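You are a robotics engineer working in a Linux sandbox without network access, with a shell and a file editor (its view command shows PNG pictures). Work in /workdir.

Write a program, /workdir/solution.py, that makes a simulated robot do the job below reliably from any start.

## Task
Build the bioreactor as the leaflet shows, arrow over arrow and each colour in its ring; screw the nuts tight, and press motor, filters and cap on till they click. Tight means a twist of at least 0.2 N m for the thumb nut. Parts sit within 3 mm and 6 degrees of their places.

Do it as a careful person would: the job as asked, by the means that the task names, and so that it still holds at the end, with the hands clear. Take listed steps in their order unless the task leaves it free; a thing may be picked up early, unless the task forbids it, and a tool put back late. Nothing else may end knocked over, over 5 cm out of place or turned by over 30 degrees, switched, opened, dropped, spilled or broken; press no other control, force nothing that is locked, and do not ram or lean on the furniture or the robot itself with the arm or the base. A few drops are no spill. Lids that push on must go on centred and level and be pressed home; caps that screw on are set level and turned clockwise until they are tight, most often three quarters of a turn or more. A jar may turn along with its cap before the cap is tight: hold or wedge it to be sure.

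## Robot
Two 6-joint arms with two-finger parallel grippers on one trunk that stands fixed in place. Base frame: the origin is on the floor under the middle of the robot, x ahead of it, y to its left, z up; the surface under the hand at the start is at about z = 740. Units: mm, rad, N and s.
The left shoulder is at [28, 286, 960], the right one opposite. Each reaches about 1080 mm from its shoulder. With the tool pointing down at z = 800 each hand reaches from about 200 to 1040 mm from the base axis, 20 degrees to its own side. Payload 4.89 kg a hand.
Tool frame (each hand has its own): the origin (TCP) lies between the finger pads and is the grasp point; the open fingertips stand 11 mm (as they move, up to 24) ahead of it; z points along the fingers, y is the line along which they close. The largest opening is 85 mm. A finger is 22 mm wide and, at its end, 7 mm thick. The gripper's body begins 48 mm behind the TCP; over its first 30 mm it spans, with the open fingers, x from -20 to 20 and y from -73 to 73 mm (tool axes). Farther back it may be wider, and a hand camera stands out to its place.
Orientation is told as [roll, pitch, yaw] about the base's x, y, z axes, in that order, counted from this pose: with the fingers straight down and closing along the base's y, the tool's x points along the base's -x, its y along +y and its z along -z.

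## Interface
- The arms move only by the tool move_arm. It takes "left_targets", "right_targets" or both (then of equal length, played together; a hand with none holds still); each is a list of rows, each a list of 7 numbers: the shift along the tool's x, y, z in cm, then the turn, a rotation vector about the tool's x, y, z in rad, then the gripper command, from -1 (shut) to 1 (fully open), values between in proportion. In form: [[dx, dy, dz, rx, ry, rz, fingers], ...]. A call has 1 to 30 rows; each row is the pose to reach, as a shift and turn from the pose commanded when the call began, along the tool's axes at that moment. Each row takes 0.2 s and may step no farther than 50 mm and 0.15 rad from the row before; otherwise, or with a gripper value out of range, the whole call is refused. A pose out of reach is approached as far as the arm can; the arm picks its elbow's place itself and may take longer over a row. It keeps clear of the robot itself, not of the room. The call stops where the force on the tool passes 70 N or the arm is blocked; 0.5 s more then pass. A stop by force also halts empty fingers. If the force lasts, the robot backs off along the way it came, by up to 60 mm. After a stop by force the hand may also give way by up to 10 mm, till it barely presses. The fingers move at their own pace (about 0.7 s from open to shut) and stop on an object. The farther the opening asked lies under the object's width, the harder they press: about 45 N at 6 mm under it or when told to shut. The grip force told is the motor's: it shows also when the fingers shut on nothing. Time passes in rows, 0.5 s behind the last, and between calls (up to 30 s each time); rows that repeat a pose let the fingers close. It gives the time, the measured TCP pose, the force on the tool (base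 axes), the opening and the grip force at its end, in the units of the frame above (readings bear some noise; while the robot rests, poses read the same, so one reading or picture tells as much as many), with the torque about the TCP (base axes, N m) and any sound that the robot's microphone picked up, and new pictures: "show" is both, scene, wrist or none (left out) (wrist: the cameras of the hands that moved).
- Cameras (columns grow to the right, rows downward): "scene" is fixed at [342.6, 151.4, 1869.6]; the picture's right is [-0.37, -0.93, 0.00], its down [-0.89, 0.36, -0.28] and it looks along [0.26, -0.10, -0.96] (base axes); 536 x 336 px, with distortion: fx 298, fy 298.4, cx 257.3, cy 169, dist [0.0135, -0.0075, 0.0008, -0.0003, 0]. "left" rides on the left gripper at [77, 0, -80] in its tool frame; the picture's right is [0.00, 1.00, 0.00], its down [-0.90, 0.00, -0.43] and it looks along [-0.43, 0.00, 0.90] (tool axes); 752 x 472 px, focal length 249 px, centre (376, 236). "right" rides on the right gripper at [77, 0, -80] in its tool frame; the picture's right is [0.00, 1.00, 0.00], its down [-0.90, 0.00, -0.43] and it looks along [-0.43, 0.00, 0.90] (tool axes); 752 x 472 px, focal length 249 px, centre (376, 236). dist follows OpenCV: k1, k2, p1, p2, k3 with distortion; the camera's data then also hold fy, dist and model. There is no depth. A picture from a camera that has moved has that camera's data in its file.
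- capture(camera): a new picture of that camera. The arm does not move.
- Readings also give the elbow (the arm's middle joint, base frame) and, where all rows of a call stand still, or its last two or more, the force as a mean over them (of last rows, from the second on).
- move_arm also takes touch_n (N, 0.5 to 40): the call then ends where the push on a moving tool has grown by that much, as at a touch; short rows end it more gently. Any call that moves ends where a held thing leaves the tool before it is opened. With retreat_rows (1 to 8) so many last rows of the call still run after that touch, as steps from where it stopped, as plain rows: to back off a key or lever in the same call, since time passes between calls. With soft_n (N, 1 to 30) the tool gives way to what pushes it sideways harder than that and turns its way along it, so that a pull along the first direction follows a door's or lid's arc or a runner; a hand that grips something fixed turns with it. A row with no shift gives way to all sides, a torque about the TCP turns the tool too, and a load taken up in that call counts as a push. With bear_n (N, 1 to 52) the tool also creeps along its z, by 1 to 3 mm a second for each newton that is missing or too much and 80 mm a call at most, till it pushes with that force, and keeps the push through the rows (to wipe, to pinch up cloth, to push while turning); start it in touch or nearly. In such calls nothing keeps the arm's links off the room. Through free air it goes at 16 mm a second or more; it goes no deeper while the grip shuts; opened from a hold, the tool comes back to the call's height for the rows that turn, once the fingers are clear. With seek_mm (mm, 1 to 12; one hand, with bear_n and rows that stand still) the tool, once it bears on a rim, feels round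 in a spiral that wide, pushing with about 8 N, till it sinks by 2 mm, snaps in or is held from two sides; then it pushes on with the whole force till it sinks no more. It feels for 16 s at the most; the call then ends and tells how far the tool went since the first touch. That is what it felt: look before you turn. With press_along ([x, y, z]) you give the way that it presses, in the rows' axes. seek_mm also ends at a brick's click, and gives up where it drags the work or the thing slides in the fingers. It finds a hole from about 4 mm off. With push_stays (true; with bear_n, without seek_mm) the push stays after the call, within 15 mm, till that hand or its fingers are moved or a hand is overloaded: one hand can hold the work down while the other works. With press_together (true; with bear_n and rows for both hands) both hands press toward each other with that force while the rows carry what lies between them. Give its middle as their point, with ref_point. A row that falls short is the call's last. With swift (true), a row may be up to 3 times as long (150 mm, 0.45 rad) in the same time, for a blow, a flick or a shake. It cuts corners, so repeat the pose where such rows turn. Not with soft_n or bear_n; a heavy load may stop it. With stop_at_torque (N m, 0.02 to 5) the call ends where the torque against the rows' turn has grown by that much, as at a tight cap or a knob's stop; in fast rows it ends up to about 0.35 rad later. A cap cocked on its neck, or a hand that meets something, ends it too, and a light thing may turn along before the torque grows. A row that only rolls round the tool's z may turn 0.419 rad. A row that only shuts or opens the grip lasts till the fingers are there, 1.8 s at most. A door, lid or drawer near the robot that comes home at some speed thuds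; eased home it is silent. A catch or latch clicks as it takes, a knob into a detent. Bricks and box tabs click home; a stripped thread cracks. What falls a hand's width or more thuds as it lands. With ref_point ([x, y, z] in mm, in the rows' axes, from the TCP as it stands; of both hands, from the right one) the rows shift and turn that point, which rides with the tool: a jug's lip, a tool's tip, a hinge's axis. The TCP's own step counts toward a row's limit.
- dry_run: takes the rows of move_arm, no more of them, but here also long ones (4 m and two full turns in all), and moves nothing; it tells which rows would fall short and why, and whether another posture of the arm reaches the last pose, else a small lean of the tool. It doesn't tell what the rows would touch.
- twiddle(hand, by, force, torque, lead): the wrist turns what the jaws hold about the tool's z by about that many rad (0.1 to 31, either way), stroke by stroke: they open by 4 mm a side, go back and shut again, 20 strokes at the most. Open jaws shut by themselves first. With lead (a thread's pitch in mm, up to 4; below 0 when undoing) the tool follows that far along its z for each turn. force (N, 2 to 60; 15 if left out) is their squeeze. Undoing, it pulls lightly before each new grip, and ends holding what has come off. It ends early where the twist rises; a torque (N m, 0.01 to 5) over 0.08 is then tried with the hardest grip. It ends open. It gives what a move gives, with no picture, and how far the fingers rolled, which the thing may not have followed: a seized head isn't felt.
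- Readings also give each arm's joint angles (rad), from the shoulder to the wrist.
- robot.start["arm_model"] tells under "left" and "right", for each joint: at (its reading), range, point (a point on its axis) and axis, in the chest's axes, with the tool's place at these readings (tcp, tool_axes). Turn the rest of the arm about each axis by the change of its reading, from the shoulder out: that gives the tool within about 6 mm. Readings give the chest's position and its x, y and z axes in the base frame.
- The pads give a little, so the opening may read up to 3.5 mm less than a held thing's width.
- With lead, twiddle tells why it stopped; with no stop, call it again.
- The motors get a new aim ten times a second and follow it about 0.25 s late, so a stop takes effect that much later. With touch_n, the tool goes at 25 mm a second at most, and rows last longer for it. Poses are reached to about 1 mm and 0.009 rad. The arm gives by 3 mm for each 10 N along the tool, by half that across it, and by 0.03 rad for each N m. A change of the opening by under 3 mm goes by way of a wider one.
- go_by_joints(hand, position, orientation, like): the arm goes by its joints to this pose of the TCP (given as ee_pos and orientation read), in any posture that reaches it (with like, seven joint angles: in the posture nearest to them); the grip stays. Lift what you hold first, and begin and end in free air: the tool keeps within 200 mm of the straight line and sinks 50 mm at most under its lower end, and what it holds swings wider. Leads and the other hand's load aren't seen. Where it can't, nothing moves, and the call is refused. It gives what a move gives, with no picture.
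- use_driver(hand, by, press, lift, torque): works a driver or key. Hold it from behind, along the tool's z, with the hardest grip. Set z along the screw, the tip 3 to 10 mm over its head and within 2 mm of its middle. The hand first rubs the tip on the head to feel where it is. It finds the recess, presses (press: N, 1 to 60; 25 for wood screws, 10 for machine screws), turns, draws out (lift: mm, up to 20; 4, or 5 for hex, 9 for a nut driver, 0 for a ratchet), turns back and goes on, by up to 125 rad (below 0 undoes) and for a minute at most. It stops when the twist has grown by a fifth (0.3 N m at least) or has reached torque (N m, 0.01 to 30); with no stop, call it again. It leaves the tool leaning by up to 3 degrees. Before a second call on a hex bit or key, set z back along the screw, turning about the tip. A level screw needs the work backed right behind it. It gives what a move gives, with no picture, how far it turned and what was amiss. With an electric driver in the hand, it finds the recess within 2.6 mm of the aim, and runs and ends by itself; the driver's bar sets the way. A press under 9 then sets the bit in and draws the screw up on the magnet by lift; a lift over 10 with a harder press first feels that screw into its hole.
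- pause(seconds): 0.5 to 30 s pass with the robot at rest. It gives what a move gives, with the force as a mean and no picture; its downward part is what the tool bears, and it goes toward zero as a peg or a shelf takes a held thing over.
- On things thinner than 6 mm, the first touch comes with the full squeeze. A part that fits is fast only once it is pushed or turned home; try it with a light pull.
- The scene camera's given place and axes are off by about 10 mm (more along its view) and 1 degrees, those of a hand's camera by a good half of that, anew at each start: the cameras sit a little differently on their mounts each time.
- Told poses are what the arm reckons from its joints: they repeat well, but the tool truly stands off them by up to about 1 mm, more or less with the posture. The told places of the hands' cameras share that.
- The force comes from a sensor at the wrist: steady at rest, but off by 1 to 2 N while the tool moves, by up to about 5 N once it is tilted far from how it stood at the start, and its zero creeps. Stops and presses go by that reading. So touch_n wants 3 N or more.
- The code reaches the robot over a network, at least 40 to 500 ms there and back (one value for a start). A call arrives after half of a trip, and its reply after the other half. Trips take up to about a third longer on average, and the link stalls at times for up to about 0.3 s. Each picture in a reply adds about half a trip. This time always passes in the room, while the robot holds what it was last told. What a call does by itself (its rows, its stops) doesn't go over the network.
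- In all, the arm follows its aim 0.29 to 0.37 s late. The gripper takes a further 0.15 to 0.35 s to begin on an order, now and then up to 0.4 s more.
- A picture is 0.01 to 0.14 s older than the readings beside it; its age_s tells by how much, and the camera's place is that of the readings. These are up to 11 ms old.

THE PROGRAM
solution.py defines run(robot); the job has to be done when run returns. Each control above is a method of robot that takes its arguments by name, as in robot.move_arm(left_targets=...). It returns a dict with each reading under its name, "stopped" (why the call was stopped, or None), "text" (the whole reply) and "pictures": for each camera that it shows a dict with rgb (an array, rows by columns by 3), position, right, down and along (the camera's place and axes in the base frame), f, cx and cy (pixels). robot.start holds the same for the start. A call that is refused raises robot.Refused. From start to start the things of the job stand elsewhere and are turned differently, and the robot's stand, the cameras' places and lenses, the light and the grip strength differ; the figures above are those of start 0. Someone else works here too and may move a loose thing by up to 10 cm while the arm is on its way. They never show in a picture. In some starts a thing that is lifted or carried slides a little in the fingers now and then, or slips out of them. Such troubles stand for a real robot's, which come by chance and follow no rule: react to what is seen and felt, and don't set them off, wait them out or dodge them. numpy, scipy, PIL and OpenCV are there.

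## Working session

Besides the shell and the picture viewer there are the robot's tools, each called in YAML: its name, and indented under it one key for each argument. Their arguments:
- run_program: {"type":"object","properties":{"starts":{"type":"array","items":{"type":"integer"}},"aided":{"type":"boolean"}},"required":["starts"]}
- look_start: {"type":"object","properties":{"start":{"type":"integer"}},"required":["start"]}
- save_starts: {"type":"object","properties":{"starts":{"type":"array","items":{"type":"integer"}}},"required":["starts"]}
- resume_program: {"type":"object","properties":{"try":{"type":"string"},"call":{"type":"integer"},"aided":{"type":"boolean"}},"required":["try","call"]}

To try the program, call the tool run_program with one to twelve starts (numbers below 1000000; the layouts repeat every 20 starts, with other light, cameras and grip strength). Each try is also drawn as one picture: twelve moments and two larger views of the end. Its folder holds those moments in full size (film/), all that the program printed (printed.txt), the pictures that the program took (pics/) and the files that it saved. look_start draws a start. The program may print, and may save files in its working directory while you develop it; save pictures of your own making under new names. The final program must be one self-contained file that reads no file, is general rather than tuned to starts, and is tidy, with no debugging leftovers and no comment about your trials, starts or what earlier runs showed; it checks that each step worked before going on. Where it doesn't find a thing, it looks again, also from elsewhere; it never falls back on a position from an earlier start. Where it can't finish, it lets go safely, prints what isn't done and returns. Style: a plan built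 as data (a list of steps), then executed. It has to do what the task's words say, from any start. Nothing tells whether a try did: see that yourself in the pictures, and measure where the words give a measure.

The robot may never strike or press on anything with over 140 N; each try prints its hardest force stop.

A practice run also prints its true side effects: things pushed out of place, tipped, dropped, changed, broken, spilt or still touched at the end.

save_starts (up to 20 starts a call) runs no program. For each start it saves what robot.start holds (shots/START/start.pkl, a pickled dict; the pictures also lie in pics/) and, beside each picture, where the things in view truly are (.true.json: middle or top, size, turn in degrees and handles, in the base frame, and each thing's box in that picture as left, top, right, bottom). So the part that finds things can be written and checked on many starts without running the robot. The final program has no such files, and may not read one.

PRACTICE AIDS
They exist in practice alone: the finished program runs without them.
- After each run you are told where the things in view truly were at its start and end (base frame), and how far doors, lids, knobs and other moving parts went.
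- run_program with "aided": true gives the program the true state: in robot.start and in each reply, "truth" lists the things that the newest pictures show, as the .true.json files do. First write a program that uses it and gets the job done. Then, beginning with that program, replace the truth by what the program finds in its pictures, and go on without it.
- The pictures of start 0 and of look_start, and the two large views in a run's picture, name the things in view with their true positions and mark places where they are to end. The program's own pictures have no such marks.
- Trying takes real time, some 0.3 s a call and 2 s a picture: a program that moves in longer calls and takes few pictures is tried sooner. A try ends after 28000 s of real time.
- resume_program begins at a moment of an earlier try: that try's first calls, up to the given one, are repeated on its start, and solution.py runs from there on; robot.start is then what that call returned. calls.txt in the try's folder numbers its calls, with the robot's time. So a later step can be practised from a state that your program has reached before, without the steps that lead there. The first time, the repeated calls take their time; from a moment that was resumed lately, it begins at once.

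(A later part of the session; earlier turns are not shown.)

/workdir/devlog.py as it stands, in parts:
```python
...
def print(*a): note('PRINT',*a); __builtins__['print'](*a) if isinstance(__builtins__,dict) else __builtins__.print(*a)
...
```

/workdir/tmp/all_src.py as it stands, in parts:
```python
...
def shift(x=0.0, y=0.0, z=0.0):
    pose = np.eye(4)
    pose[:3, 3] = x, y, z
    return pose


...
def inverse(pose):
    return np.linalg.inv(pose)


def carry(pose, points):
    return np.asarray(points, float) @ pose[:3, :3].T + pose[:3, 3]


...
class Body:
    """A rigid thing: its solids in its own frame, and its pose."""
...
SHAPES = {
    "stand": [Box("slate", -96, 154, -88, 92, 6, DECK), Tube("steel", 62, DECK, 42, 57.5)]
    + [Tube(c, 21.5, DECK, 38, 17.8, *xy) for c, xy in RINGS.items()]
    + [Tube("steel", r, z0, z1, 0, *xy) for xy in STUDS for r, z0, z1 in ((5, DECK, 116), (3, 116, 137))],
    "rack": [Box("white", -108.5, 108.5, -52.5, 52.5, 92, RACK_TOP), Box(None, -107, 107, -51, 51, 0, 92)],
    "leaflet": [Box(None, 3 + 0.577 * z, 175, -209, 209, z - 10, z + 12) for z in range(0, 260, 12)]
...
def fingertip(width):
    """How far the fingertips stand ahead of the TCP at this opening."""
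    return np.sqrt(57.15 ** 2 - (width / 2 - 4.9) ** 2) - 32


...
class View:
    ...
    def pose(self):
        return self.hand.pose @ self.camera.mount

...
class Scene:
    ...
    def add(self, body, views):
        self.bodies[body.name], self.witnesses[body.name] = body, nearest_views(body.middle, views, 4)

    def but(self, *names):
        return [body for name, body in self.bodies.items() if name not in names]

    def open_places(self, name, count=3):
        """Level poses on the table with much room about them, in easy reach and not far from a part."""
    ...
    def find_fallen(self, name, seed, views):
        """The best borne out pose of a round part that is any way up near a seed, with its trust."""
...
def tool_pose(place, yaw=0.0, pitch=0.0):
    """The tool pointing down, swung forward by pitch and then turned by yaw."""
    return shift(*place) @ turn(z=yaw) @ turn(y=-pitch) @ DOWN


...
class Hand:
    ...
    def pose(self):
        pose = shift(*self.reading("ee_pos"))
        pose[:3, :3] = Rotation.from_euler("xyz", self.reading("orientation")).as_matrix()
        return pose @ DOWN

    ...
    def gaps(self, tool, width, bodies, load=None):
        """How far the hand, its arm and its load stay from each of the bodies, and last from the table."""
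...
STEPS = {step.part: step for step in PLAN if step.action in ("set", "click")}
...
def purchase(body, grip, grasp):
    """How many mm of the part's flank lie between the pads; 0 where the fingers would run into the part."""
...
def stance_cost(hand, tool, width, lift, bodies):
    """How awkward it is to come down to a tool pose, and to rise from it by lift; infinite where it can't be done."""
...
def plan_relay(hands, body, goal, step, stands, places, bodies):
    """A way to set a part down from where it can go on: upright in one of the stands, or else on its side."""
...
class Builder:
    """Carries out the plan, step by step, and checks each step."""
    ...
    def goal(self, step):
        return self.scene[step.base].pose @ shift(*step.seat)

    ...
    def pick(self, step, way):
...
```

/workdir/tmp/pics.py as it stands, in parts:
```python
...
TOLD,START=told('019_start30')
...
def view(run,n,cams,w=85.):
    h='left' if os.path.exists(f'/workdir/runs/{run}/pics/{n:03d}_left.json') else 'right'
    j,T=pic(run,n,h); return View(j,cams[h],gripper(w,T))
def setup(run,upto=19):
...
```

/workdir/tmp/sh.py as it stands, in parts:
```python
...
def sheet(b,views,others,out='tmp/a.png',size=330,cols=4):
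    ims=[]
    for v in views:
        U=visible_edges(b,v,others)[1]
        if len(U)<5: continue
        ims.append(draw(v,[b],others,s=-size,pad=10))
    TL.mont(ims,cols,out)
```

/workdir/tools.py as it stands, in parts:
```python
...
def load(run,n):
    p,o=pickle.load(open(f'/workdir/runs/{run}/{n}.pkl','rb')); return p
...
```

```bash
cd /workdir && cat src/f_hand.py src/d_vision.py
```

```text
# ----------------------------------------------------------------------------- the arms

DOWN = turn(y=np.pi)
OPEN = 85.0
UPPER_ARM, FOREARM, WRIST_LINK, WRIST_TO_TCP = 425, 392, 100, 242
HOUSING = Body("housing", [Box(None, 60, 100, -20, 20, -118, -82), Box(None, -58, -30, -20, 20, -124, -82),
                           Tube(None, 40, -190, -98)]).skin(14)


def tool_pose(place, yaw=0.0, pitch=0.0):
    """The tool pointing down, swung forward by pitch and then turned by yaw."""
    return shift(*place) @ turn(z=yaw) @ turn(y=-pitch) @ DOWN


@lru_cache(maxsize=None)
def hand_skin(width):
    return np.vstack([gripper(width).skin(8), HOUSING])


class Trouble(Exception):
    """Something did not go as it should."""


Posture = namedtuple("Posture", "spare bearing roll joints")


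class Hand:
    """One arm: what it can reach, and its moves."""

    def __init__(self, robot, name):
        self.robot, self.name = robot, name
        self.side = 1 if name == "left" else -1
        self.shoulder = np.array(robot.start["chest position"]) + robot.start["arm_model"][name]["point"][0]
        self.parking = tool_pose((440, 560 * self.side, 1060), 0.17 * self.side)
        self.neighbour = np.array([400, -540 * self.side])  # the middle of the other hand and wrist while they wait
        self.reply = robot.start
        self.camera = Camera(robot.start["pictures"][name], self.pose)
        self.opening = OPEN
        self.load, self.load_width = None, 0.0
        self.heard = ""
        self.goal, self.mishaps = self.pose, []  # where it last went, and where the step at hand last had trouble

    def reading(self, key):
        return np.array(self.reply[f"{self.name}_{key}"], float)

    @property
    def pose(self):
        pose = shift(*self.reading("ee_pos"))
        pose[:3, :3] = Rotation.from_euler("xyz", self.reading("orientation")).as_matrix()
        return pose @ DOWN

    @property
    def width(self):
        return float(self.reading("gripper_width"))

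    @property
    def clicked(self):
        return "snap" in self.heard or "click" in self.heard

    def posture(self, tool):
        """For a tool pose: the reach to spare, the arm's bearing, the wrist's roll, and points along the arm."""
        wrist = tool[:3, 3] - WRIST_TO_TCP * tool[:3, 2] - self.shoulder
        bearing = np.arctan2(wrist[1], wrist[0]) + self.side * np.arcsin(min(1, 134 / np.hypot(*wrist[:2])))
        ahead = np.array([np.cos(bearing), np.sin(bearing), 0])
        across = np.array([-ahead[1], ahead[0], 0])
        link = unit(np.cross(tool[:3, 2], across))
        knuckle = wrist - WRIST_LINK * link
        end = knuckle + 127 * self.side * across
        span = np.hypot(end @ ahead, end[2])
        bend = np.arccos(np.clip((span ** 2 + UPPER_ARM ** 2 - FOREARM ** 2) / (2 * UPPER_ARM * span), -1, 1))
        rise = np.arctan2(end[2], end @ ahead) + bend
        elbow = UPPER_ARM * (np.cos(rise) * ahead + np.sin(rise) * UP)
        roll = np.arctan2(np.cross(link, tool[:3, 0]) @ tool[:3, 2], -link @ tool[:3, 0])
        joints = self.shoulder + [wrist, (wrist + knuckle) / 2, knuckle, (knuckle + end) / 2,
                                  *np.linspace(end, elbow, 7)]
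        apart = np.linalg.norm(np.vstack([joints[:, :2], tool[:2, 3]]) - self.neighbour, axis=1).min()
        return Posture(min(816 - span, span - 190, 100 * (3.0 - abs(roll)), apart - 280), bearing, roll, joints)

    def gaps(self, tool, width, bodies, load=None):
        """How far the hand, its arm and its load stay from each of the bodies, and last from the table."""
        skin, joints, gaps = carry(tool, hand_skin(round(width))), self.posture(tool).joints, []
        above_table = min(skin[:, 2].min(), joints[:, 2].min() - 70) - TABLE
        if load:
            skin = np.vstack([skin, carry(tool @ load.pose, part_skin(load.name))])
        for body in bodies:
            own = carry(inverse(body.pose), skin)
            near = np.all((own > body.low - 30) & (own < body.high + 30), 1)
            by_arm = body.gap(joints).min() - 56 if joints[:, 2].min() < body.middle[2] + body.radius + 86 else 30
            gaps.append(min(30, by_arm, body.gap(skin[near]).min() if near.any() else 30))
        return np.array(gaps + [above_table + 4])

    def glide(self, start, goal):
        """A function that gives the poses from start (0) to goal (1), rolling the way that the wrist allows."""
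        ends = []
        for tool in (start, goal):
            frame = tool @ DOWN
            yaw = np.arctan2(frame[1, 0] - frame[0, 1], frame[0, 0] + frame[1, 1])
            posture = self.posture(tool)
            guess = posture.bearing + posture.roll
            ends.append(np.r_[tool[:3, 3], guess + wrap(yaw - guess), rotvec(turn(z=-yaw) @ frame)])

        def between(share):
            v = ends[0] + share * (ends[1] - ends[0])
            return shift(*v[:3]) @ turn(z=v[3]) @ turn(*v[4:]) @ DOWN
        change = ends[1] - ends[0]
        return between, np.linalg.norm(change[:3]), abs(change[3]) + np.linalg.norm(change[4:])

    def path(self, goals, step):
        """Row poses through the goals; long legs start and end gently."""
        poses = [self.pose]
        for goal in goals:
            between, length, angle = self.glide(poses[-1], goal)
            n = int(np.ceil(max(length / step, angle / 0.14, 1e-3)))
            if length > 0.5 or angle > 0.02 or goal is goals[-1]:
                paces = np.r_[0.35, np.ones(n - 1), 0.45, 0.2] if length > 30 and step > 10 else np.ones(n)
                poses += [between(share) for share in np.cumsum(paces) / paces.sum()]
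        return poses[1:]

    def send(self, rows, show="none", **options):
        """One call with these shifts (mm) and turns. Gives the reason for a stop, or None."""
        rows = np.c_[np.array(rows) * [0.1, 0.1, 0.1, 1, 1, 1], np.full(len(rows), 2 * self.opening / OPEN - 1)]
        try:
            self.reply = self.robot.move_arm(**{self.name + "_targets": rows.tolist()}, show=show, **options)
        except self.robot.Refused as refusal:
            raise Trouble(f"a move was refused: {refusal}") from None
        self.heard += str(self.reply.get("heard") or "")
        stop = self.reply["stopped"]
        gone = self.width < 2 or "left the tool" in (stop or "")
        if self.load and (gone or self.width < self.load_width - 3):
            name, self.load, self.load_width = self.load.name, None if gone else self.load, self.width
            raise Trouble(f"the {name} slipped")
        return stop

    def play(self, poses, show="none", **options):
        """Runs the row poses, in as many calls as they take. Gives the reason for a stop, or None."""
        origin, stop = self.pose, None
        while poses and not stop:
            rows = []
            for pose in poses[:30]:
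                relative = inverse(origin) @ pose
                rows.append([*relative[:3, 3], *rotvec(relative)])
                if np.linalg.norm(rows[-1][3:]) > 2.7:
                    break
            origin, poses = poses[len(rows) - 1], poses[len(rows):]
            stop = self.send(rows, "none" if poses else show, **options)
        return stop

    def move(self, *goals, step=45, **options):
        return self.play(self.path(goals, step), **options)

    def twist(self, angle, pace, about, rise=0.0, **options):
        """Turns clockwise about the upright through a point, by pace a row, having first risen by some mm."""
        own = inverse(self.pose)
        axis = own[:3, :3] @ -UP
        if axis[2] > 0.999:
            axis = UP
        else:
            pace, options["ref_point"] = min(pace, 0.14), carry(own, about).tolist()
        if "bear_n" in options:
            options["press_along"] = axis.tolist()
        count = min(int(np.ceil(abs(angle) / pace)), 29)
        turns = np.sign(angle) * np.minimum(pace * np.arange(rise == 0, count + 1), abs(angle))
        return self.send([[*(-rise * axis), *(a * axis)] for a in turns], **options)

    def press(self, force, rows=1, **options):
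        """Bears straight down with this force."""
        return self.send([np.zeros(6)] * rows, bear_n=force, press_along=(-self.pose[2, :3]).tolist(), **options)

    def wiggle(self, force, reach):
        """Bears down lightly while the tool circles and swivels, by a little more each row."""
        k = np.arange(30)
        size = np.minimum((k + 4) / 20, 1) * (k < 28)
        down = -self.pose[2, :3]
        shifts = reach * np.c_[np.cos(0.8 * k), np.sin(0.8 * k), 0 * k] @ self.pose[:3, :3]
        rows = size[:, None] * np.c_[shifts, np.outer(reach / 80 * np.sin(0.47 * k), down)]
        return self.send(rows, bear_n=force, press_along=down.tolist())

    def grip(self, opening, **options):
        self.opening = float(np.clip(opening, 0, OPEN))
        return self.play([self.pose], **options)

    def view(self):
        """The picture that came with the last move, or else a new one."""
        if self.name not in (self.reply.get("pictures") or {}):
            self.play([self.pose], show="wrist")
        return View(self.reply["pictures"][self.name], self.camera, gripper(self.width, self.pose))


# ----------------------------------------------------------------------------- pictures

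HUES = dict(red=(4, 14), yellow=(46, 13), green=(135, 32), blue=(216, 20), purple=(280, 26), tan=(36, 12))
TINTS = (*HUES, "dark", "white")
LOOKALIKES = dict(dark=("dark", "slate"), tan=("tan", "yellow"), yellow=("yellow", "tan"))

# How far a fit may shift and turn a body along each axis: flat on the table, or freely.
FLAT = np.array([30, 30, 0.01, 1e-5, 1e-5, 0.2])
FREE = np.array([10, 10, 10, 0.2, 0.2, 0.2])


class Camera:
    """A hand camera: its pose in the tool frame, first as told and then as calibration finds it."""

    def __init__(self, picture, tool):
        told = shift(*picture["position"])
        told[:3, :3] = Rotation.from_matrix(np.array([picture[k] for k in ("right", "down", "along")]).T).as_matrix()
        self.mount = inverse(tool) @ told
        self.grey = None


class View:
    """One picture of a hand camera, with the hand as it stood."""

    def __init__(self, picture, camera, hand):
        self.rgb = picture["rgb"]
        self.f, self.centre = picture["f"], np.array([picture["cx"], picture["cy"]])
        self.camera, self.hand = camera, hand
        self.maps = {}

    @property
    def pose(self):
        return self.hand.pose @ self.camera.mount

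    @property
    def eye(self):
        return self.pose[:3, 3]

    def pixels(self, points):
        pose = self.pose
        q = (points - pose[:3, 3]) @ pose[:3, :3]
        return self.centre + self.f * q[..., :2] / np.maximum(q[..., 2:], 1e-3)

    def inside(self, uv, margin=5):
        return np.all((uv > margin) & (uv < np.array(self.rgb.shape[1::-1]) - 1 - margin), -1)

    def shows(self, points, others=(), grow=1.5):
        """Which points are in the picture and hidden neither by the hand nor by other bodies."""
        seen = self.inside(self.pixels(points))
        eye = self.eye
        for body in [self.hand, *others]:
            if seen.any() and body.name != "vessel":
                seen[seen] = ~body.hides(eye, points[seen], grow)
        return seen

    def table_pixels(self):
        x, y = np.meshgrid(np.arange(450, 1000, 12.0), np.arange(-550, 550, 12.0))
        points = np.c_[x.ravel(), y.ravel(), np.full(x.size, TABLE)]
        uv = self.pixels(points[self.shows(points)]).astype(int)
        return self.rgb[uv[:, 1], uv[:, 0]]

    @cached_property
    def smooth(self):
        """The picture, slightly blurred, with the table's grey at 1 in every channel."""
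        return cv2.GaussianBlur(self.rgb.astype(np.float32) / self.camera.grey, (0, 0), 0.7)

    @cached_property
    def grain(self):
        """For each pixel, the direction across the edge there as a doubled angle; the clearer the edge, the longer."""
        down, right = np.gradient(self.smooth, axis=(0, 1))
        field = np.dstack([(right ** 2 - down ** 2).sum(2), 2 * (right * down).sum(2)])
        field /= np.linalg.norm(field, axis=2, keepdims=True) + 0.002
        return cv2.GaussianBlur(field, (0, 0), 0.8) * self.free[..., None]

    def open_pixels(self, bodies, cell):
        """For each pixel: 1 where none of the bodies shows, else 0."""
        height, width = self.rgb.shape[:2]
        uv = np.stack(np.meshgrid(np.arange(cell / 2, width, cell), np.arange(cell / 2, height, cell)), -1)
        rays = np.dstack([(uv - self.centre) / self.f, np.ones(uv.shape[:2])])
        eye, far = self.eye, carry(self.pose, 1500 * rays.reshape(-1, 3))
        mask = np.ones(len(far), np.uint8)
        for body in bodies:
            mask[body.hides(eye, far, 3.0)] = 0
        return cv2.resize(mask.reshape(uv.shape[:2]), (width, height), interpolation=cv2.INTER_NEAREST)

    @cached_property
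    def free(self):
        return self.open_pixels([self.hand], 8)

    def likeness(self, colour):
        """For each pixel, from 0 to 255, how much it looks like this colour."""
        if colour not in self.maps:
            hue, saturation, value = cv2.split(cv2.cvtColor(self.smooth, cv2.COLOR_RGB2HSV))
            if colour in HUES:
                middle, width = HUES[colour]
                off = abs((hue - middle + 180) % 360 - 180)
                like = ramp(off, 1.5 * width, width) * ramp(value * saturation, 0.05, 0.12)
                if colour == "tan":
                    like *= ramp(saturation, 0.15, 0.25) * ramp(saturation, 0.68, 0.55)
                else:
                    like *= ramp(saturation, *((0.4, 0.55) if colour == "yellow" else (0.25, 0.42)))
            elif colour == "white":
                like = ramp(value, 0.85, 1.15) * ramp(saturation, 0.3, 0.18)
            elif colour == "glass":
                like = ramp(np.hypot(*np.gradient(value)), 0.008, 0.03)
            else:
                like = ramp(value, 0.75, 0.55) * ramp(value * saturation, 0.2, 0.12)
            self.maps[colour] = (like * 255).astype(np.uint8) * self.free
        return self.maps[colour]


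def sample(image, uv):
    uv = uv.astype(np.float32)
    return cv2.remap(image, uv[..., 0], uv[..., 1], cv2.INTER_LINEAR, borderMode=cv2.BORDER_REPLICATE)


def visible_edges(body, view, others):
    """Edge points of the body that the view shows: own frame, pixels, and normals in the picture."""
    eye = view.eye
    scale = np.linalg.norm(body.middle - eye) / view.f
    own, along = body.outline(eye, 3 * scale)
    points = carry(body.pose, own)
    if body.name == "gripper":
        seen = view.inside(view.pixels(points))
    else:
        seen = view.shows(points, [b for b in others if b.name != body.name])
    if body.name not in ("vessel", "gripper") and seen.any():
        seen[seen] = ~body.hides(eye, points[seen], -0.25)
    points, along = points[seen], along[seen] @ body.pose[:3, :3].T
    uv = view.pixels(points)
    tangent = unit(view.pixels(points + 0.1 * along) - uv)
    return own[seen], uv, tangent[:, ::-1] * [1, -1]


def contrast(view, uv, normal, offsets):
    """The picture's contrast across edges, at offsets (pixels) along their normals."""
    at = uv[:, None] + offsets[:, None] * normal[:, None]
    across, along = 0.6 * normal[:, None], normal[:, None, ::-1] * [1, -1]
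    step = sum(sample(view.smooth, at + k * along + across) - sample(view.smooth, at + k * along - across)
               for k in (-1, 0, 1))
    return np.linalg.norm(step, axis=2) / 3


Match = namedtuple("Match", "body view own normal target weight")


def match_edges(body, view, others, reach):
    """Pairs the body's edge points with the picture's edges within reach (pixels)."""
    own, uv, normal = visible_edges(body, view, others)
    if len(own) < 6:
        return None
    offsets = np.arange(-reach - 0.5, reach + 0.6, 0.5)
    strength = contrast(view, uv, normal, offsets)
    left, mid, right = strength[:, :-2], strength[:, 1:-1], strength[:, 2:]
    peaks = mid * ((mid >= left) & (mid > right))
    best = np.argmax(np.sqrt(peaks) * np.exp(-0.5 * (offsets[1:-1] / reach) ** 2), 1)
    pick = np.arange(len(own)), best
    bend = np.minimum(left[pick] + right[pick] - 2 * mid[pick], -1e-6)
    offset = offsets[best + 1] + np.clip(0.25 * (left[pick] - right[pick]) / bend, -0.25, 0.25)
    faint = 0.35 if body.name == "vessel" else 1.0
    weight = ramp(peaks[pick], 0.025 * faint, 0.15 * faint)
    return Match(body, view, own, normal, np.sum(uv * normal, 1) + offset, weight)


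def misfit(match):
    points = carry(match.body.pose, match.own)
    return np.sum(match.view.pixels(points) * match.normal, 1) - match.target, points


def fit(bodies, views, others=(), freedom=FLAT, reaches=(4, 2.5, 1.5), pivot=None, calibrate=False):
    """Moves the bodies, and with calibrate the cameras' mounts, until edges and pictures agree.

    freedom gives the expected size of the shift and turn along each axis of the base, or of the pivot frame.
    """
    cameras = list(dict.fromkeys(v.camera for v in views)) if calibrate else []
    slot = {id(thing): slice(6 * k, 6 * k + 6) for k, thing in enumerate([*bodies, *cameras])}
    prior = np.diag(np.concatenate([freedom] * len(bodies) + [[8, 8, 8, 0.015, 0.015, 0.015]] * len(cameras)) ** -2.0)
    if pivot is not None:
        lever = np.eye(6)
        lever[:3, 3:] = np.cross(np.eye(3), bodies[0].place - pivot[:3, 3])
        lever = np.kron(np.eye(2), pivot[:3, :3].T) @ lever
        prior = lever.T @ prior @ lever
    for body in bodies:
        spin = np.r_[0, 0, 0, 1e4 * body.round * body.pose[:3, 2]]
        prior[slot[id(body)], slot[id(body)]] += np.outer(spin, spin)
    moved = np.zeros(len(prior))
    for reach in reaches:
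        pairs = [(b, v, others) for v in views for b in bodies] + [(v.hand, v, ()) for v in views if calibrate]
        matches = [m for m in (match_edges(*pair, reach) for pair in pairs) if m]
        for _ in range(4):
            system, pull = prior.copy(), -prior @ moved
            for m in matches:
                error, points = misfit(m)
                axes = m.view.pose[:3, :3]
                q = (points - m.view.eye) @ axes
                g = m.view.f / q[:, 2:] * np.c_[m.normal, -np.sum(m.normal * q[:, :2], 1) / q[:, 2]]
                blocks = {id(m.body): np.c_[g @ axes.T, np.cross(points - m.body.place, g @ axes.T)],
                          id(m.view.camera): -np.c_[g, np.cross(q, g)]}
                blocks = [(slot[key], block) for key, block in blocks.items() if key in slot]
                weight = m.weight / (1 + (error / (0.3 * reach)) ** 2) ** 2
                for rows, a in blocks:
                    pull[rows] -= a.T @ (weight * error)
                    for columns, b in blocks:
                        system[rows, columns] += a.T @ (weight[:, None] * b)
            step = np.linalg.solve(system, pull)
            moved += step
            for body in bodies:
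                body.pose = nudged(body.pose, step[slot[id(body)]])
            for camera in cameras:
                part = step[slot[id(camera)]]
                camera.mount = camera.mount @ shift(*part[:3]) @ turn(*part[3:])


def prepare_camera(views):
    """From one camera's views of the table: its grey, and a first correction of its mount by the open fingers."""
    view = views[0]
    colours = np.vstack([v.table_pixels() for v in views]).astype(np.float32)
    low, high = np.percentile(colours.sum(1), [45, 80])
    view.camera.grey = colours[(colours.sum(1) >= low) & (colours.sum(1) <= high)].mean(0)
    mean = np.mean([np.sqrt(v.rgb.mean(2, dtype=np.float32)) for v in views], 0)
    slopes = np.dstack(np.gradient(cv2.GaussianBlur(mean, (0, 0), 2.0))[::-1])
    own, _, normal = visible_edges(view.hand, view, ())
    points = carry(inverse(view.camera.mount), own)
    offsets = np.mgrid[-22:23:1.5, -22:23:1.5, -22:23:1.5].reshape(3, -1).T
    q = points - offsets[:, None]
    across = np.sum(sample(slopes, view.centre + view.f * q[..., :2] / q[..., 2:]) * normal, 2)
    view.camera.mount = view.camera.mount @ shift(*offsets[np.sqrt(abs(across)).sum(1).argmax()])
```

```bash
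cd /workdir && cat src/e_find.py; cat tmp/pics.py; cat mk.py; cat final.py
```

```text
# ----------------------------------------------------------------------------- finding things

WORKSPACE = np.array([[340.0, -660.0], [1140.0, 700.0]])


class Mosaic:
    """Several views laid over each other on level slices, where a thing is sharp at its own height only."""

    def __init__(self, views, ignored=(), area=WORKSPACE, cell=2.5):
        self.views, self.cell, self.corner = views, cell, area[0]
        self.masks = [view.free * view.open_pixels(ignored, 4) for view in views]
        self.x, self.y = np.meshgrid(*[np.arange(*area[:, k], cell, dtype=np.float32) for k in (0, 1)])
        self.slices = {}

    def slice(self, colour, z):
        if (colour, z) not in self.slices:
            total, weights = np.zeros_like(self.x), np.full_like(self.x, 0.05)
            for view, mask in zip(self.views, self.masks):
                eye, axes = view.eye.astype(np.float32), view.pose[:3, :3]
                lens = np.array([[view.f, 0, view.centre[0]], [0, view.f, view.centre[1]], [0, 0, 1]])
                warp = lens @ axes.T @ np.c_[self.cell * np.eye(3, 2), np.r_[self.corner, TABLE + z] - eye]
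                both = cv2.warpPerspective(cv2.merge([view.likeness(colour) * mask, 255 * mask]), warp,
                                           self.x.shape[::-1], flags=cv2.INTER_LINEAR | cv2.WARP_INVERSE_MAP)
                offset = self.x - eye[0], self.y - eye[1], np.float32(TABLE + z) - eye[2]
                ahead = sum(o * float(a) for o, a in zip(offset, axes[:, 2])) > 20
                weight = ahead * (160000 / (sum(o * o for o in offset) + 40000)) ** 2 / 255
                total += weight * both[..., 0]
                weights += weight * both[..., 1]
            self.slices[colour, z] = total / weights
        return self.slices[colour, z]

    def response(self, mark):
        n = int(mark.outer / self.cell) + 1
        r = self.cell * np.hypot(*np.mgrid[-n:n + 1, -n:n + 1])
        kernel = ramp(r, mark.inner - 1.5, mark.inner + 1) * ramp(r, mark.outer + 1.5, mark.outer - 1)
        return cv2.filter2D(self.slice(mark.colour, round(mark.z)), -1, mark.weight * kernel / kernel.sum())

    def candidates(self, marks, yaws=(0.0,), count=6):
        """The level poses at which the marks show best, with their scores."""
        spots = {}
        for mark in marks:
            spots[mark.x, mark.y] = spots.get((mark.x, mark.y), 0) + self.response(mark)
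        best, best_yaw = np.full_like(self.x, -9), np.zeros_like(self.x)
        for yaw in yaws:
            score = sum(cv2.warpAffine(image, np.c_[np.eye(2), -carry(turn(z=yaw), [*xy, 0])[:2] / self.cell],
                                       image.shape[::-1]) for xy, image in spots.items())
            best_yaw[score > best] = yaw
            best = np.maximum(best, score)
        best /= sum(max(m.weight, 0) for m in marks)
        found = []
        for _ in range(count):
            at = np.unravel_index(best.argmax(), best.shape)
            found.append((best[at], shift(self.x[at], self.y[at], TABLE) @ turn(z=best_yaw[at])))
            best[np.hypot(self.x - self.x[at], self.y - self.y[at]) < 18] = -9
        return found


@lru_cache(maxsize=None)
def solid_skin(solid):
    return Body("solid", [solid]).skin(4)


def colour_support(body, views, others, colours=TINTS):
    """How much of the body's coloured surface shows its colour in the views."""
    total = count = 0.0
    for solid in body.solids:
        if isinstance(solid, Tube) and solid.colour in colours:
            points = carry(body.pose, solid_skin(solid))
            for view in views:
                seen = points[view.shows(points, [b for b in others if b.name != body.name])]
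                seen = seen[~body.hides(view.eye, seen, -0.3)] if len(seen) else seen
                if len(seen):
                    weight = (300 / np.linalg.norm(body.middle - view.eye)) ** 2
                    likeness = sample(view.likeness(solid.colour), view.pixels(seen)[None])
                    total += weight * likeness.sum(dtype=float) / 255
                    count += weight * len(seen)
    return total / (count + 2)


def edge_support(body, views, others):
    """How much of the body's outline lies on edges of the views, and how many points tell."""
    matches = [m for m in (match_edges(body, view, others, 2) for view in views) if m]
    count = sum(len(m.weight) for m in matches)
    return sum(m.weight @ ramp(abs(misfit(m)[0]), 1.4, 0.7) for m in matches) / (count + 5), count


def tinted(name):
    return [solid for solid in SHAPES[name] if isinstance(solid, Tube) and solid.colour in TINTS]


def heart(name):
    """The middle of a part's coloured solids, in its own frame."""
    return np.vstack([solid_skin(solid) for solid in tinted(name)]).mean(0) * UP


@lru_cache(maxsize=None)
def aspects(name):
    """How a round part looks from every 10 degrees of its xz plane, from above to below.

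    For each direction: points on its edges, the same a little farther along the edges, and points of its colours.
    """
    body, rng, looks = Body(name, SHAPES[name], np.eye(4)), np.random.default_rng(0), []
    skin = np.vstack([solid_skin(solid) for solid in tinted(name)])
    for angle in np.radians(np.arange(0, 181, 10)):
        eye = heart(name) + carry(turn(y=angle), 220 * UP)
        points, along = body.outline(eye, 1.5)
        odds = [1e-6 + ~body.hides(eye, p, -0.25) for p in (points, skin)]
        edges, colours = (rng.choice(len(p), 50, p=p / p.sum()) for p in odds)
        looks.append(np.vstack([points[edges], points[edges] + 0.3 * along[edges], skin[colours[:25]]]))
    return (np.array(looks) - heart(name)).astype(np.float32)


def resemblance(name, places, axes, view):
    """For many places and axes of a round part, how well its edges and how well its colours agree with a view."""
    toward = unit(view.eye - places)
    across = unit(np.cross(axes, toward))
    look = np.round(np.degrees(np.arccos(np.clip(np.sum(axes * toward, 1), -1, 1))) / 10).astype(int)
    uv = view.pixels(places[:, None] + aspects(name)[look] @ np.stack([np.cross(across, axes), across, axes], 1))
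    x, y = unit(uv[:, 50:100] - uv[:, :50]).T
    edges = np.sum(sample(view.grain, uv[:, :50]).T * [y * y - x * x, -2 * x * y], 0).mean(0)
    colours = np.max([sample(view.likeness(c), uv[:, 100:]) for c in {s.colour for s in tinted(name)}], 0)
    return edges, colours.mean(1) / 255


def tumbled(name, seed, views, count=5):
    """The likeliest distinct poses of a round part whose colours are near a seed, refined from many attitudes."""
    rng, n, k = np.random.default_rng(0), 48, 20
    turns, heights = 2.4 * np.arange(n), np.linspace(-1, 1, n)
    axes = np.c_[np.sqrt(1 - heights ** 2) * np.cos(turns), np.sqrt(1 - heights ** 2) * np.sin(turns), heights]
    places, length = np.tile(seed, (n, 1)), np.ptp(aspects(name)[..., 2])
    for spread in np.geomspace(1, 0.1, 12):
        steps = rng.normal(size=(n, k, 6)) * spread * (rng.random((n, k, 1)) > [0.3, 0.3, 0.3, 0, 0, 0])
        steps[:, 0] = 0
        places = (places[:, None] + 4 * steps[..., :3]).reshape(-1, 3)
        axes = unit(axes[:, None] + min(0.3, 25 / length) * steps[..., 3:]).reshape(-1, 3)
        edges, colours = np.mean([resemblance(name, places, axes, view) for view in views], 0)
        score = edges + (0.2 + spread) * colours
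        best = score.reshape(n, k).argmax(1) + k * np.arange(n)
        places, axes, score = places[best], axes[best], score[best]
    poses = []
    for i in np.argsort(-score):
        if len(poses) < count and all(axes[i] @ pose[:3, 2] < 0.98 for pose in poses):
            attitude = turn(z=np.arctan2(axes[i, 1], axes[i, 0])) @ turn(y=np.arccos(axes[i, 2]))
            poses.append(shift(*places[i]) @ attitude @ shift(*-heart(name)))
    return poses


class Scene:
    """Where everything is believed to be."""

    def __init__(self):
        self.bodies, self.witnesses = {}, {}
        self.spread = None  # the corners of the area in which the parts first stood

    def __getitem__(self, name):
        return self.bodies[name]

    def add(self, body, views):
        self.bodies[body.name], self.witnesses[body.name] = body, nearest_views(body.middle, views, 4)

    def but(self, *names):
        return [body for name, body in self.bodies.items() if name not in names]

    def open_places(self, name, count=3):
        """Level poses on the table with much room about them, in easy reach and not far from a part."""
        x, y = np.meshgrid(*[np.arange(*self.spread[:, k], 30) for k in (0, 1)])
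        grid = np.c_[x.ravel(), y.ravel(), np.full(x.size, TABLE + 20)]
        score = np.min([other.gap(grid) for other in self.but(name)], 0).clip(0, 130) - 0.15 * abs(grid[:, 0] - 560)
        score -= 0.03 * np.linalg.norm(grid - self[name].place, axis=1)
        places = []
        for _ in range(count):
            places.append(shift(*grid[score.argmax(), :2], TABLE))
            score[np.linalg.norm(grid - places[-1][:3, 3], axis=1) < 150] = -np.inf
        return places

    def trust(self, body, views):
        """From 0 to 1, how well the views bear out a body's outline and colours."""
        others = self.but(body.name)
        colours = ramp(colour_support(body, views, others), -0.05, 0.3) if tinted(body.name) else 1
        return colours * edge_support(body, views, others)[0]

    def impossible(self, body, slack):
        """Whether a body would reach into the table or another thing, or hang in the air, by more than slack allows."""
        core = carry(body.pose, part_skin(body.name))
        gaps = [other.gap(core).min() for other in self.but(body.name)] + [(core[:, 2].min() - TABLE) / 2]
        return body.name != "leaflet" and not -slack < min(gaps) < 2 * slack

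    def best(self, name, poses, views, freedom, enough=0.66, slack=4):
        """The best borne out of a part's possible poses after fitting, with its trust."""
        ranked = [(0.0, None)]
        for pose in poses:
            body = Body(name, SHAPES[name], pose)
            near = nearest_views(body.middle, views)
            if near and not self.impossible(body, 2 * slack):
                fit([body], near, self.but(name), freedom, (5, 3, 2, 1.5))
                ranked.append((0.0 if self.impossible(body, slack) else self.trust(body, near), body))
                if ranked[-1][0] > enough:
                    break
        return max(ranked, key=first)

    def find_standing(self, name, mosaic, lifts=(0,)):
        """The best borne out pose of a part that stands on the table, or about level at some heights above it."""
        turning, found = any(m.x or m.y for m in MARKS[name]), []
        yaws = np.radians(np.arange(0, 360, 3)) if turning else (0.0,)
        for z in lifts:
            marks = [mark._replace(z=mark.z + z) for mark in MARKS[name]]
            candidates = mosaic.candidates(marks, yaws, 3 if turning else 12)
            found += [(score, shift(z=z) @ pose) for score, pose in candidates]
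        poses = [pose for score, pose in sorted(found, key=first, reverse=True)[:12] if score > 0.15]
        return self.best(name, poses, mosaic.views, FREE / 2 if any(lifts) else FLAT)

    def alike(self, colour):
        """Whatever of the known things may pass for this colour."""
        colours, found = LOOKALIKES.get(colour, (colour,)), []
        for body in self.but():
            solids = [s for s in body.solids if s.colour in colours or colour == "white" or body.name == "leaflet"]
            found += [Body(body.name, solids, body.pose)] if solids else []
        return found

    def seeds(self, name, views):
        """Places where one of a part's colours shows and no known thing is."""
        radius, seeds = max(solid.r for solid in tinted(name)), []
        for colour in sorted({solid.colour for solid in tinted(name)}):
            mosaic, found, enough = Mosaic(views, self.alike(colour)), [], len(seeds) + 4
            for z in (8, 18, 32, 50, 70, 90, 115, 135, 160):
                marks = spot(colour, radius - 13 if radius > 30 else 0, radius, z)
                found += [(score, pose[:3, 3] + z * UP) for score, pose in mosaic.candidates(marks, count=12)]
            for score, seed in sorted(found, key=first, reverse=True):
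                gap = min([seed[2] - TABLE] + [other.gap(seed[None])[0] for other in self.but(name)])
                new = all(np.linalg.norm(seed - other) > 30 for other in seeds)
                if new and score > 0.03 and 3 < gap < 120 and seed[0] < 1100 and len(seeds) < enough:
                    seeds.append(seed)
        return seeds

    def find_fallen(self, name, seed, views):
        """The best borne out pose of a round part that is any way up near a seed, with its trust."""
        near = nearest_views(seed, views, 4, self.but(name))
        if len(near) < 2:
            return 0.0, None
        trust, body = self.best(name, [shift(*seed[:2], TABLE)] * (name in MARKS), near, FLAT)
        fallen = self.best(name, tumbled(name, seed, near), near, FREE / 2, enough=1)
        return fallen if fallen[0] > trust + 0.08 else (trust, body)


def nearest_views(point, views, count=6, others=()):
    showing = [view for view in views if view.shows(point[None], others, -1)[0]]
    return sorted(showing, key=lambda view: np.linalg.norm(view.eye - point))[:count]


"""views of a run without replies, from its pictures alone"""
exec(open('/workdir/tmp/sh.py').read())
import json,re
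def note(*a): print(*a)
def told(run):
    R=[]
    with open(f'/workdir/runs/{run}/replies.pkl','rb') as f: n,name,k,o=pickle.load(f)
    return {h:Camera(o['pictures'][h],hand_pose(o,h)).mount for h in ('left','right')},o
TOLD,START=told('019_start30')
class Cam: pass
def pic(run,n,h):
    j=json.load(open(f'/workdir/runs/{run}/pics/{n:03d}_{h}.json')); j['rgb']=cv2.imread(f'/workdir/runs/{run}/pics/{n:03d}_{h}.png')[...,::-1].copy()
    T=shift(*j['position']); T[:3,:3]=Rotation.from_matrix(np.array([j[k] for k in ('right','down','along')]).T).as_matrix()
    return j,T@inverse(TOLD[h])
def view(run,n,cams,w=85.):
    h='left' if os.path.exists(f'/workdir/runs/{run}/pics/{n:03d}_left.json') else 'right'
    j,T=pic(run,n,h); return View(j,cams[h],gripper(w,T))
def setup(run,upto=19):
    class Rb: pass
    rb=Rb(); rb.start=START; B=Builder(rb)
    cams={h.name:h.camera for h in B.hands}
    V=[View(pic(run,0,h)[0],cams[h],gripper(85.3,pic(run,0,h)[1])) for h in ('right','left')]
    ns=sorted(int(os.path.basename(f)[:3]) for f in glob.glob(f'/workdir/runs/{run}/pics/*.json'))
    ns=[n for n in ns if n>0][:11]
    V+=[view(run,n,cams) for n in ns]
    B.calibrate(V); B.locate(list(SHAPES),V)
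    B.scene.spread=np.percentile([b.place for b in B.scene.but('leaflet')],[0,100],0)
    return B,cams,V
"""mk.py [until[N]=PART] [skip[N]=a,b] [drop[N]=a@0.3,b] [wall=S] [resume=RUN:CALL] [extra=file]  -> development solution.py"""
import sys,glob,pickle,base64,numpy as np
a=dict(x.split('=',1) for x in sys.argv[1:])
s=''.join(open(f).read() for f in sorted(glob.glob('/workdir/src/*.py')))
state=None; n0=0
if 'resume' in a:
    run,n=a['resume'].split(':'); n0=int(n)
    st=pickle.load(open(f'/workdir/runs/{run}/state_{int(a.get("state",n0)):04d}.pkl','rb'))
    s0=pickle.load(open('/workdir/shots/0/start.pkl','rb'))
    def plain(x):
        if isinstance(x,np.ndarray): return x.tolist()
        if isinstance(x,dict): return {k:plain(v) for k,v in x.items()}
        if isinstance(x,(list,tuple)): return [plain(v) for v in x]
        return x
    st['start']={'arm_model':s0['arm_model'],'chest position':s0['chest position'],'pictures':{c:{k:v for k,v in p.items() if k!='rgb'} for c,p in s0['pictures'].items()}}
    state=base64.b64encode(pickle.dumps(plain(st))).decode()
key=lambda n: tuple(round(v) for v in pickle.load(open(f'/workdir/shots/{n}/start.pkl','rb'))['left_ee_pos'][:2]) if n else None
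tab=lambda w,f: {key(k[len(w):]):f(v) for k,v in a.items() if k.startswith(w)}
s+=f"\n_SKIP={tab('skip',lambda v:v.split(','))}\n_DROP={tab('drop',lambda v:v.split(','))}\n_UNTILS={tab('until',str)}\n_WALL={int(a.get('wall',4500))}\n_GOON={'goon' in a}\nATTEMPTS={a.get('attempts','ATTEMPTS')}\n"
if 'extra' in a: s+='\n'+open(a['extra']).read()
s+=f"\n_STATE={state!r}\n_N0={n0}\n_UNTIL={a.get('until')!r}\n_RESURVEY={'resurvey' in a or (state is not None and st['part']=='survey')}\n"+open('/workdir/devlog.py').read()
open('/workdir/solution.py','w').write(s)
compile(s,'solution.py','exec')
"""final.py -> the clean solution.py"""
import glob,re,ast
s=''.join(open(f).read() for f in sorted(glob.glob('/workdir/src/*.py')))
s=s.replace('def note(*words):\n    print(*words)\n\n\n','')
s=re.sub(r'(?m)^ +note\(.*\n','',s)
assert 'note(' not in s
compile(s,'solution.py','exec')
open('/workdir/solution.py','w').write(s)
tree=ast.parse(s)
used={n.id for n in ast.walk(tree) if isinstance(n,ast.Name) and isinstance(n.ctx,ast.Load)}|{n.attr for n in ast.walk(tree) if isinstance(n,ast.Attribute) and isinstance(n.ctx,ast.Load)}
for n in ast.walk(tree):
    if isinstance(n,(ast.FunctionDef,ast.ClassDef)) and n.name not in used and not n.name.startswith('__'): print('unused def',n.name)
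    if isinstance(n,ast.Attribute) and isinstance(n.ctx,ast.Store) and n.attr not in used: print('unused attr',n.attr)
    if isinstance(n,ast.FunctionDef):
        loads={m.id for m in ast.walk(n) if isinstance(m,ast.Name) and isinstance(m.ctx,ast.Load)}
        for m in ast.walk(n):
            if isinstance(m,ast.Name) and isinstance(m.ctx,ast.Store) and m.id not in loads and m.id!='_': print('unused local',n.name,m.id)
        for a in n.args.args:
            if a.arg not in loads and a.arg!='self': print('unused arg',n.name,a.arg)
for n in tree.body:
    for m in ast.walk(n) if isinstance(n,ast.Assign) else ():
        if isinstance(m,ast.Name) and isinstance(m.ctx,ast.Store) and m.id not in used and m.id!='_': print('unused global',m.id)
    if isinstance(n,(ast.Import,ast.ImportFrom)):
        for a in n.names:
            if (a.asname or a.name) not in used: print('unused import',a.name)
print(len(s.split('\n')),'lines; longest',max(map(len,s.split('\n'))), sum(len(l)>120 for l in s.split('\n')),'over 120')
```

```bash
cd /workdir && cat tmp/sh.py tmp/rp.py | head -80; ls runs/020_start47/ ; cat runs/020_start47/printed.txt; ls runs/020_start47/pics | grep png | head -50 | tr '\n' ' '; sed -n 1,62p runs/020_start47/calls.txt | cut -c1-150
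```

```text
"""shape fitting helpers"""
exec(open('/workdir/dev.py').read())
from scipy.optimize import minimize
def allviews(run,cams,a=0,b=10**6):
    out={}
    for n,name,k,o in replies(run):
        if a<=n<=b:
            for h,p in o['pictures'].items():
                if h!='scene' and n>0: out[n]=mk(p,cams[h],o,h)
    return out
def score(body,views,others):
    s=0;c=0
    for v in views:
        own,uv,normal=visible_edges(body,v,others)
        if len(own)>5:
            k=contrast(v,uv,normal,np.array([-0.5,0.,0.5])).mean(1)
            s+=np.sqrt(k).mean(); c+=1
    return s/max(c,1)
def shapefit(name,make,p0,pose,views,others,steps=(0.8,0.4,0.2,0.1),free=(0,1)):
    p=np.r_[p0,0,0,0].astype(float); n=len(p0)
    f=lambda p: score(Body(name,make(*p[:n]),shift(*p[n:])@pose),views,others)
    best=f(p)
    for st in steps:
        for it in range(6):
            imp=False
            for k in list(range(n))+[n+j for j in free]:
                for d in (st,-st):
                    q=p.copy(); q[k]+=d; s=f(q)
                    if s>best+1e-5: best,p,imp=s,q,True; break
            if not imp: break
    return p,best,Body(name,make(*p[:n]),shift(*p[n:])@pose)
def sheet(b,views,others,out='tmp/a.png',size=330,cols=4):
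    ims=[]
    for v in views:
        U=visible_edges(b,v,others)[1]
        if len(U)<5: continue
        ims.append(draw(v,[b],others,s=-size,pad=10))
    TL.mont(ims,cols,out)
"""replay helpers: a Builder at a saved state with the run's replies"""
exec(open('/workdir/tmp/sh.py').read())
import glob,re
_R={}
class Stop(Exception): pass
def builder(run,n):
    if run not in _R: _R.clear(); _R[run]=replies(run)
    R=_R[run]
    rb=Replay.__new__(Replay); rb.R=R; rb.start=R[0][3]; rb.i=n
    B=Builder(rb)
    st=pickle.load(open(f'/workdir/runs/{run}/state_{n:04d}.pkl','rb'))
    B.scene.bodies={k:Body(k,SHAPES[k],np.array(p)) for k,p in st['poses'].items()}; B.built=list(st['built']); B.scene.spread=st['spread']
    for h in B.hands:
        h.camera.mount,h.camera.grey,h.opening=st['cams'][h.name]; h.reply={**R[n][3],'pictures':{}}
    return B,rb
def states(run,part):
    return [int(x) for x in re.findall(rf'STATE (\d+) {part} cpu',open(f'/workdir/runs/{run}/calls.log').read())]
def note(*a): pass
calls.txt
film
film.png
pics
printed.txt
solution.py
yellow bottle: the yellow bottle slipped
yellow bottle: no hand can bring the yellow bottle to its place
yellow bottle: no hand can bring the yellow bottle to its place
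yellow bottle: no hand can bring the yellow bottle to its place
yellow bottle: no hand can bring the yellow bottle to its place
yellow bottle: no hand can bring the yellow bottle to its place
yellow bottle: no hand can bring the yellow bottle to its place
yellow bottle: no hand can bring the yellow bottle to its place
Not done: set yellow bottle, set green bottle, set blue bottle, set vessel, set gasket, set head plate, set nut 1, screw nut 1, set nut 2, screw nut 2, set nut 3, screw nut 3, tighten nuts, set stirrer, set temperature probe, set oxygen probe, set acidity probe, set sampling pipe, set sparger, set condenser, click motor, click cap, click air filter, click exhaust filter
000_left.png 000_right.png 000_scene.png 002_right.png 004_right.png 005_right.png 007_right.png 009_right.png 010_right.png 013_left.png 015_left.png 016_left.png 018_left.png 019_left.png 023_right.png 024_right.png 028_right.png 030_right.png 031_left.png 032_right.png 034_right.png 035_right.png 037_right.png 039_right.png 040_right.png 043_left.png 044_left.png 046_left.png 047_left.png 049_left.png 052_right.png 053_right.png 055_right.png 056_right.png 058_right.png 060_left.png 062_right.png 063_right.png 065_right.png 066_right.png 067_right.png 069_right.png 071_left.png 072_left.png 074_left.png 075_left.png 076_left.png 079_right.png 080_right.png 081_right.png 1 4.1 s move_arm
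2 6.3 s move_arm
3 9.8 s move_arm
4 13.0 s move_arm
5 18.3 s move_arm
6 22.1 s move_arm
7 25.4 s move_arm
8 27.5 s move_arm
9 30.6 s move_arm
10 33.8 s move_arm
11 37.5 s move_arm
12 41.2 s move_arm
13 45.0 s move_arm
14 65.1 s move_arm
15 68.5 s move_arm
16 71.0 s move_arm
17 72.4 s move_arm
18 73.7 s move_arm
19 78.4 s move_arm
20 80.4 s move_arm
21 81.3 s move_arm
22 84.7 s move_arm
23 88.2 s move_arm
24 91.5 s move_arm
25 96.9 s move_arm
26 100.7 s move_arm
27 104.1 s move_arm
28 106.3 s move_arm
29 109.4 s move_arm
30 112.6 s move_arm
31 116.4 s move_arm
32 120.2 s move_arm
33 124.0 s move_arm
34 132.0 s move_arm
35 137.2 s move_arm
36 141.5 s move_arm
37 145.7 s move_arm
38 149.9 s move_arm
39 181.8 s move_arm
40 182.8 s move_arm
41 189.0 s move_arm
42 189.8 s move_arm
43 193.5 s move_arm
44 196.6 s move_arm
45 202.0 s move_arm
46 206.0 s move_arm
47 209.5 s move_arm
48 211.6 s move_arm
49 214.7 s move_arm
50 217.9 s move_arm
51 221.7 s move_arm
52 225.5 s move_arm
53 228.8 s move_arm
54 236.1 s move_arm
55 241.4 s move_arm
56 245.6 s move_arm
57 249.8 s move_arm
58 254.0 s move_arm
59 285.9 s move_arm
60 286.8 s move_arm
61 293.0 s move_arm
62 293.9 s move_arm
```

```bash
cd /workdir && cat > tmp/d47.py <<'E'
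exec(open('/workdir/tmp/pics.py').read())
run='020_start47'
B,cams,V=setup(run)
sc=B.scene
close=[view(run,n,cams) for n in (52,53,55,56,58)]
name='yellow bottle'
del sc.bodies[name]
t,b=sc.find_fallen(name,np.array([690,-30,781.]),close[1:])
print(t,b.pose.round(2),b.middle)
sc.add(b,close[1:])
st=dict(poses={k:v.pose for k,v in sc.bodies.items()},spread=sc.spread)
pickle.dump(st,open('tmp/s47.pkl','wb'))
print((inverse(sc['stand'].pose)@b.pose).round(2), carry(inverse(sc['stand'].pose),b.middle))
sheet(b,close[1:],sc.but(name),size=420,cols=2)
E
python3 tmp/d47.py 2>&1 | tail -14
```

```text
locate nut 1 [np.float64(0.77)] [ 532.8 -185.3  740. ] 0
locate nut 2 [np.float64(0.8)] [ 583.1 -243.7  740. ] 0
locate nut 3 [np.float64(0.79)] [522.9 103.2 740. ] 0
locate cap [np.float64(0.68)] [ 615.8 -384.2  740. ] 0
locate exhaust filter [np.float64(0.67)] [548.2  32.6 740. ] 0
locate air filter [np.float64(0.69)] [ 708.7 -164.   740. ] 0
0.7110501105833893 [[ -0.01  -0.01  -1.   743.38]
 [  0.    -1.     0.01 -30.8 ]
 [ -1.    -0.     0.01 779.27]
 [  0.     0.     0.     1.  ]] [707.14 -30.47 779.56]
[[-0.    1.   -0.06 81.11]
 [-0.01 -0.06 -1.   19.86]
 [-1.   -0.    0.01 39.27]
 [ 0.    0.    0.    1.  ]] [ 78.81 -16.31  39.56]
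```

View /workdir/tmp/a.png

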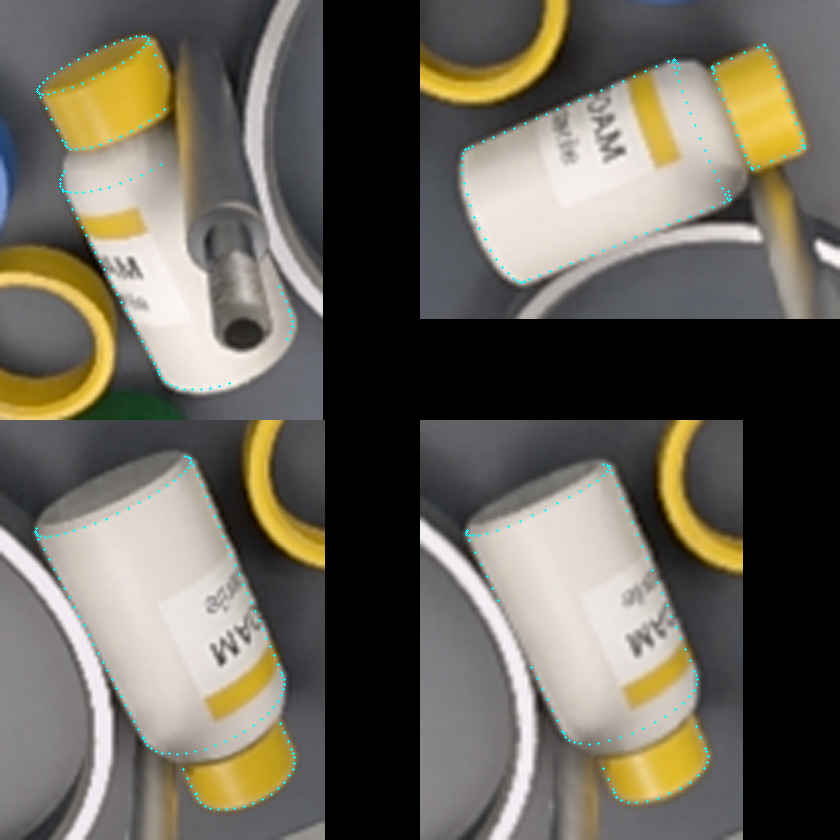

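```bash
cd /workdir && cat tmp/p1.py | head -40; cat > tmp/d47b.py <<'E'
exec(open('/workdir/tmp/pics.py').read())
import time
class Rb: pass
rb=Rb(); rb.start=START; B=Builder(rb)
st=pickle.load(open('tmp/s47.pkl','rb'))
sc=B.scene; sc.bodies={k:Body(k,SHAPES[k],p) for k,p in st['poses'].items()}; sc.spread=st['spread']
name='yellow bottle'; step=STEPS[name]
for m in (12,8,5,3):
    PICK_MARGIN=m
    t=time.time()
    try:
        places=sc.open_places(name)
        r,w=plan_relay(B.hands,sc[name],B.goal(step),step,places,places,sc.but(name))
        print(m,r.grip,w.cost,w.pick.round(2),purchase(sc[name],r.grip,w.grasp))
    except Trouble as e: print(m,e)
    print(time.time()-t)
b=sc[name]
for yaw in (0,np.pi):
  for dx in (0,2,4):
    a=b.pose[:3,2]
    T=tool_pose(b.middle+[0,dx,0],np.arctan2(-a[0],a[1])+yaw)@shift(z=6-fingertip(72.5))
    print(yaw,dx,[ (h.name,stance_cost(h,T,83,25,sc.but(name)).round(1) if np.isfinite(stance_cost(h,T,83,25,sc.but(name))) else None, h.gaps(T,83,sc.but(name)).min().round(1)) for h in B.hands])
E
python3 tmp/d47b.py
```

```text
import sys,time
exec(open('/workdir/dev.py').read())
class R: pass
r=R(); r.start=pickle.load(open('shots/0/start.pkl','rb'))
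H=[Hand(r,'right'),Hand(r,'left')]
for n in map(int,sys.argv[1:]):
    S=Scene(); S.bodies={k:Body(k,SHAPES[k],p) for k,p in pickle.load(open(f'tmp/scene{n}.pkl','rb')).items()}
    out=[]; t=time.time()
    for st in PLAN:
        if not st.base: continue
        goal=S[st.base].pose@shift(*st.seat)
        w=plan_stance(H,goal@shift(z=-2),st.grip,S.but(st.part)) if st.action=='screw' else plan_transfer(H,S[st.part],goal,st,S.but(st.part))
        if w is None: out.append(f'**{st.part}:NONE')
        else:
            p=np.degrees(np.arcsin(w.grasp[0,2]))
            out.append(f"{'S' if st.action=='screw' else st.part[:5]}:{w.hand.name[0]}{w.cost:.0f}"+(f"p{p:.0f}" if abs(p)>1 else ''))
        S.bodies[st.part]=S[st.part].at(goal@shift(z=-st.entry) if st.action=='screw' else goal)
    print(n,round(time.time()-t),S['stand'].place[:2].round(),' '.join(out),flush=True)
12 no hand can bring the yellow bottle to its place
65.20729351043701
8 no hand can bring the yellow bottle to its place
56.38393712043762
5 no hand can bring the yellow bottle to its place
66.66901731491089
3 no hand can bring the yellow bottle to its place
64.90222072601318
0 0 [('right', None, np.float64(-2.1)), ('left', None, np.float64(-2.1))]
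0 2 [('right', None, np.float64(-0.5)), ('left', None, np.float64(-0.5))]
0 4 [('right', None, np.float64(-1.8)), ('left', None, np.float64(-1.8))]
3.141592653589793 0 [('right', None, np.float64(-2.1)), ('left', None, np.float64(-2.1))]
3.141592653589793 2 [('right', None, np.float64(-0.5)), ('left', None, np.float64(-0.5))]
3.141592653589793 4 [('right', None, np.float64(-1.8)), ('left', None, np.float64(-1.8))]
```

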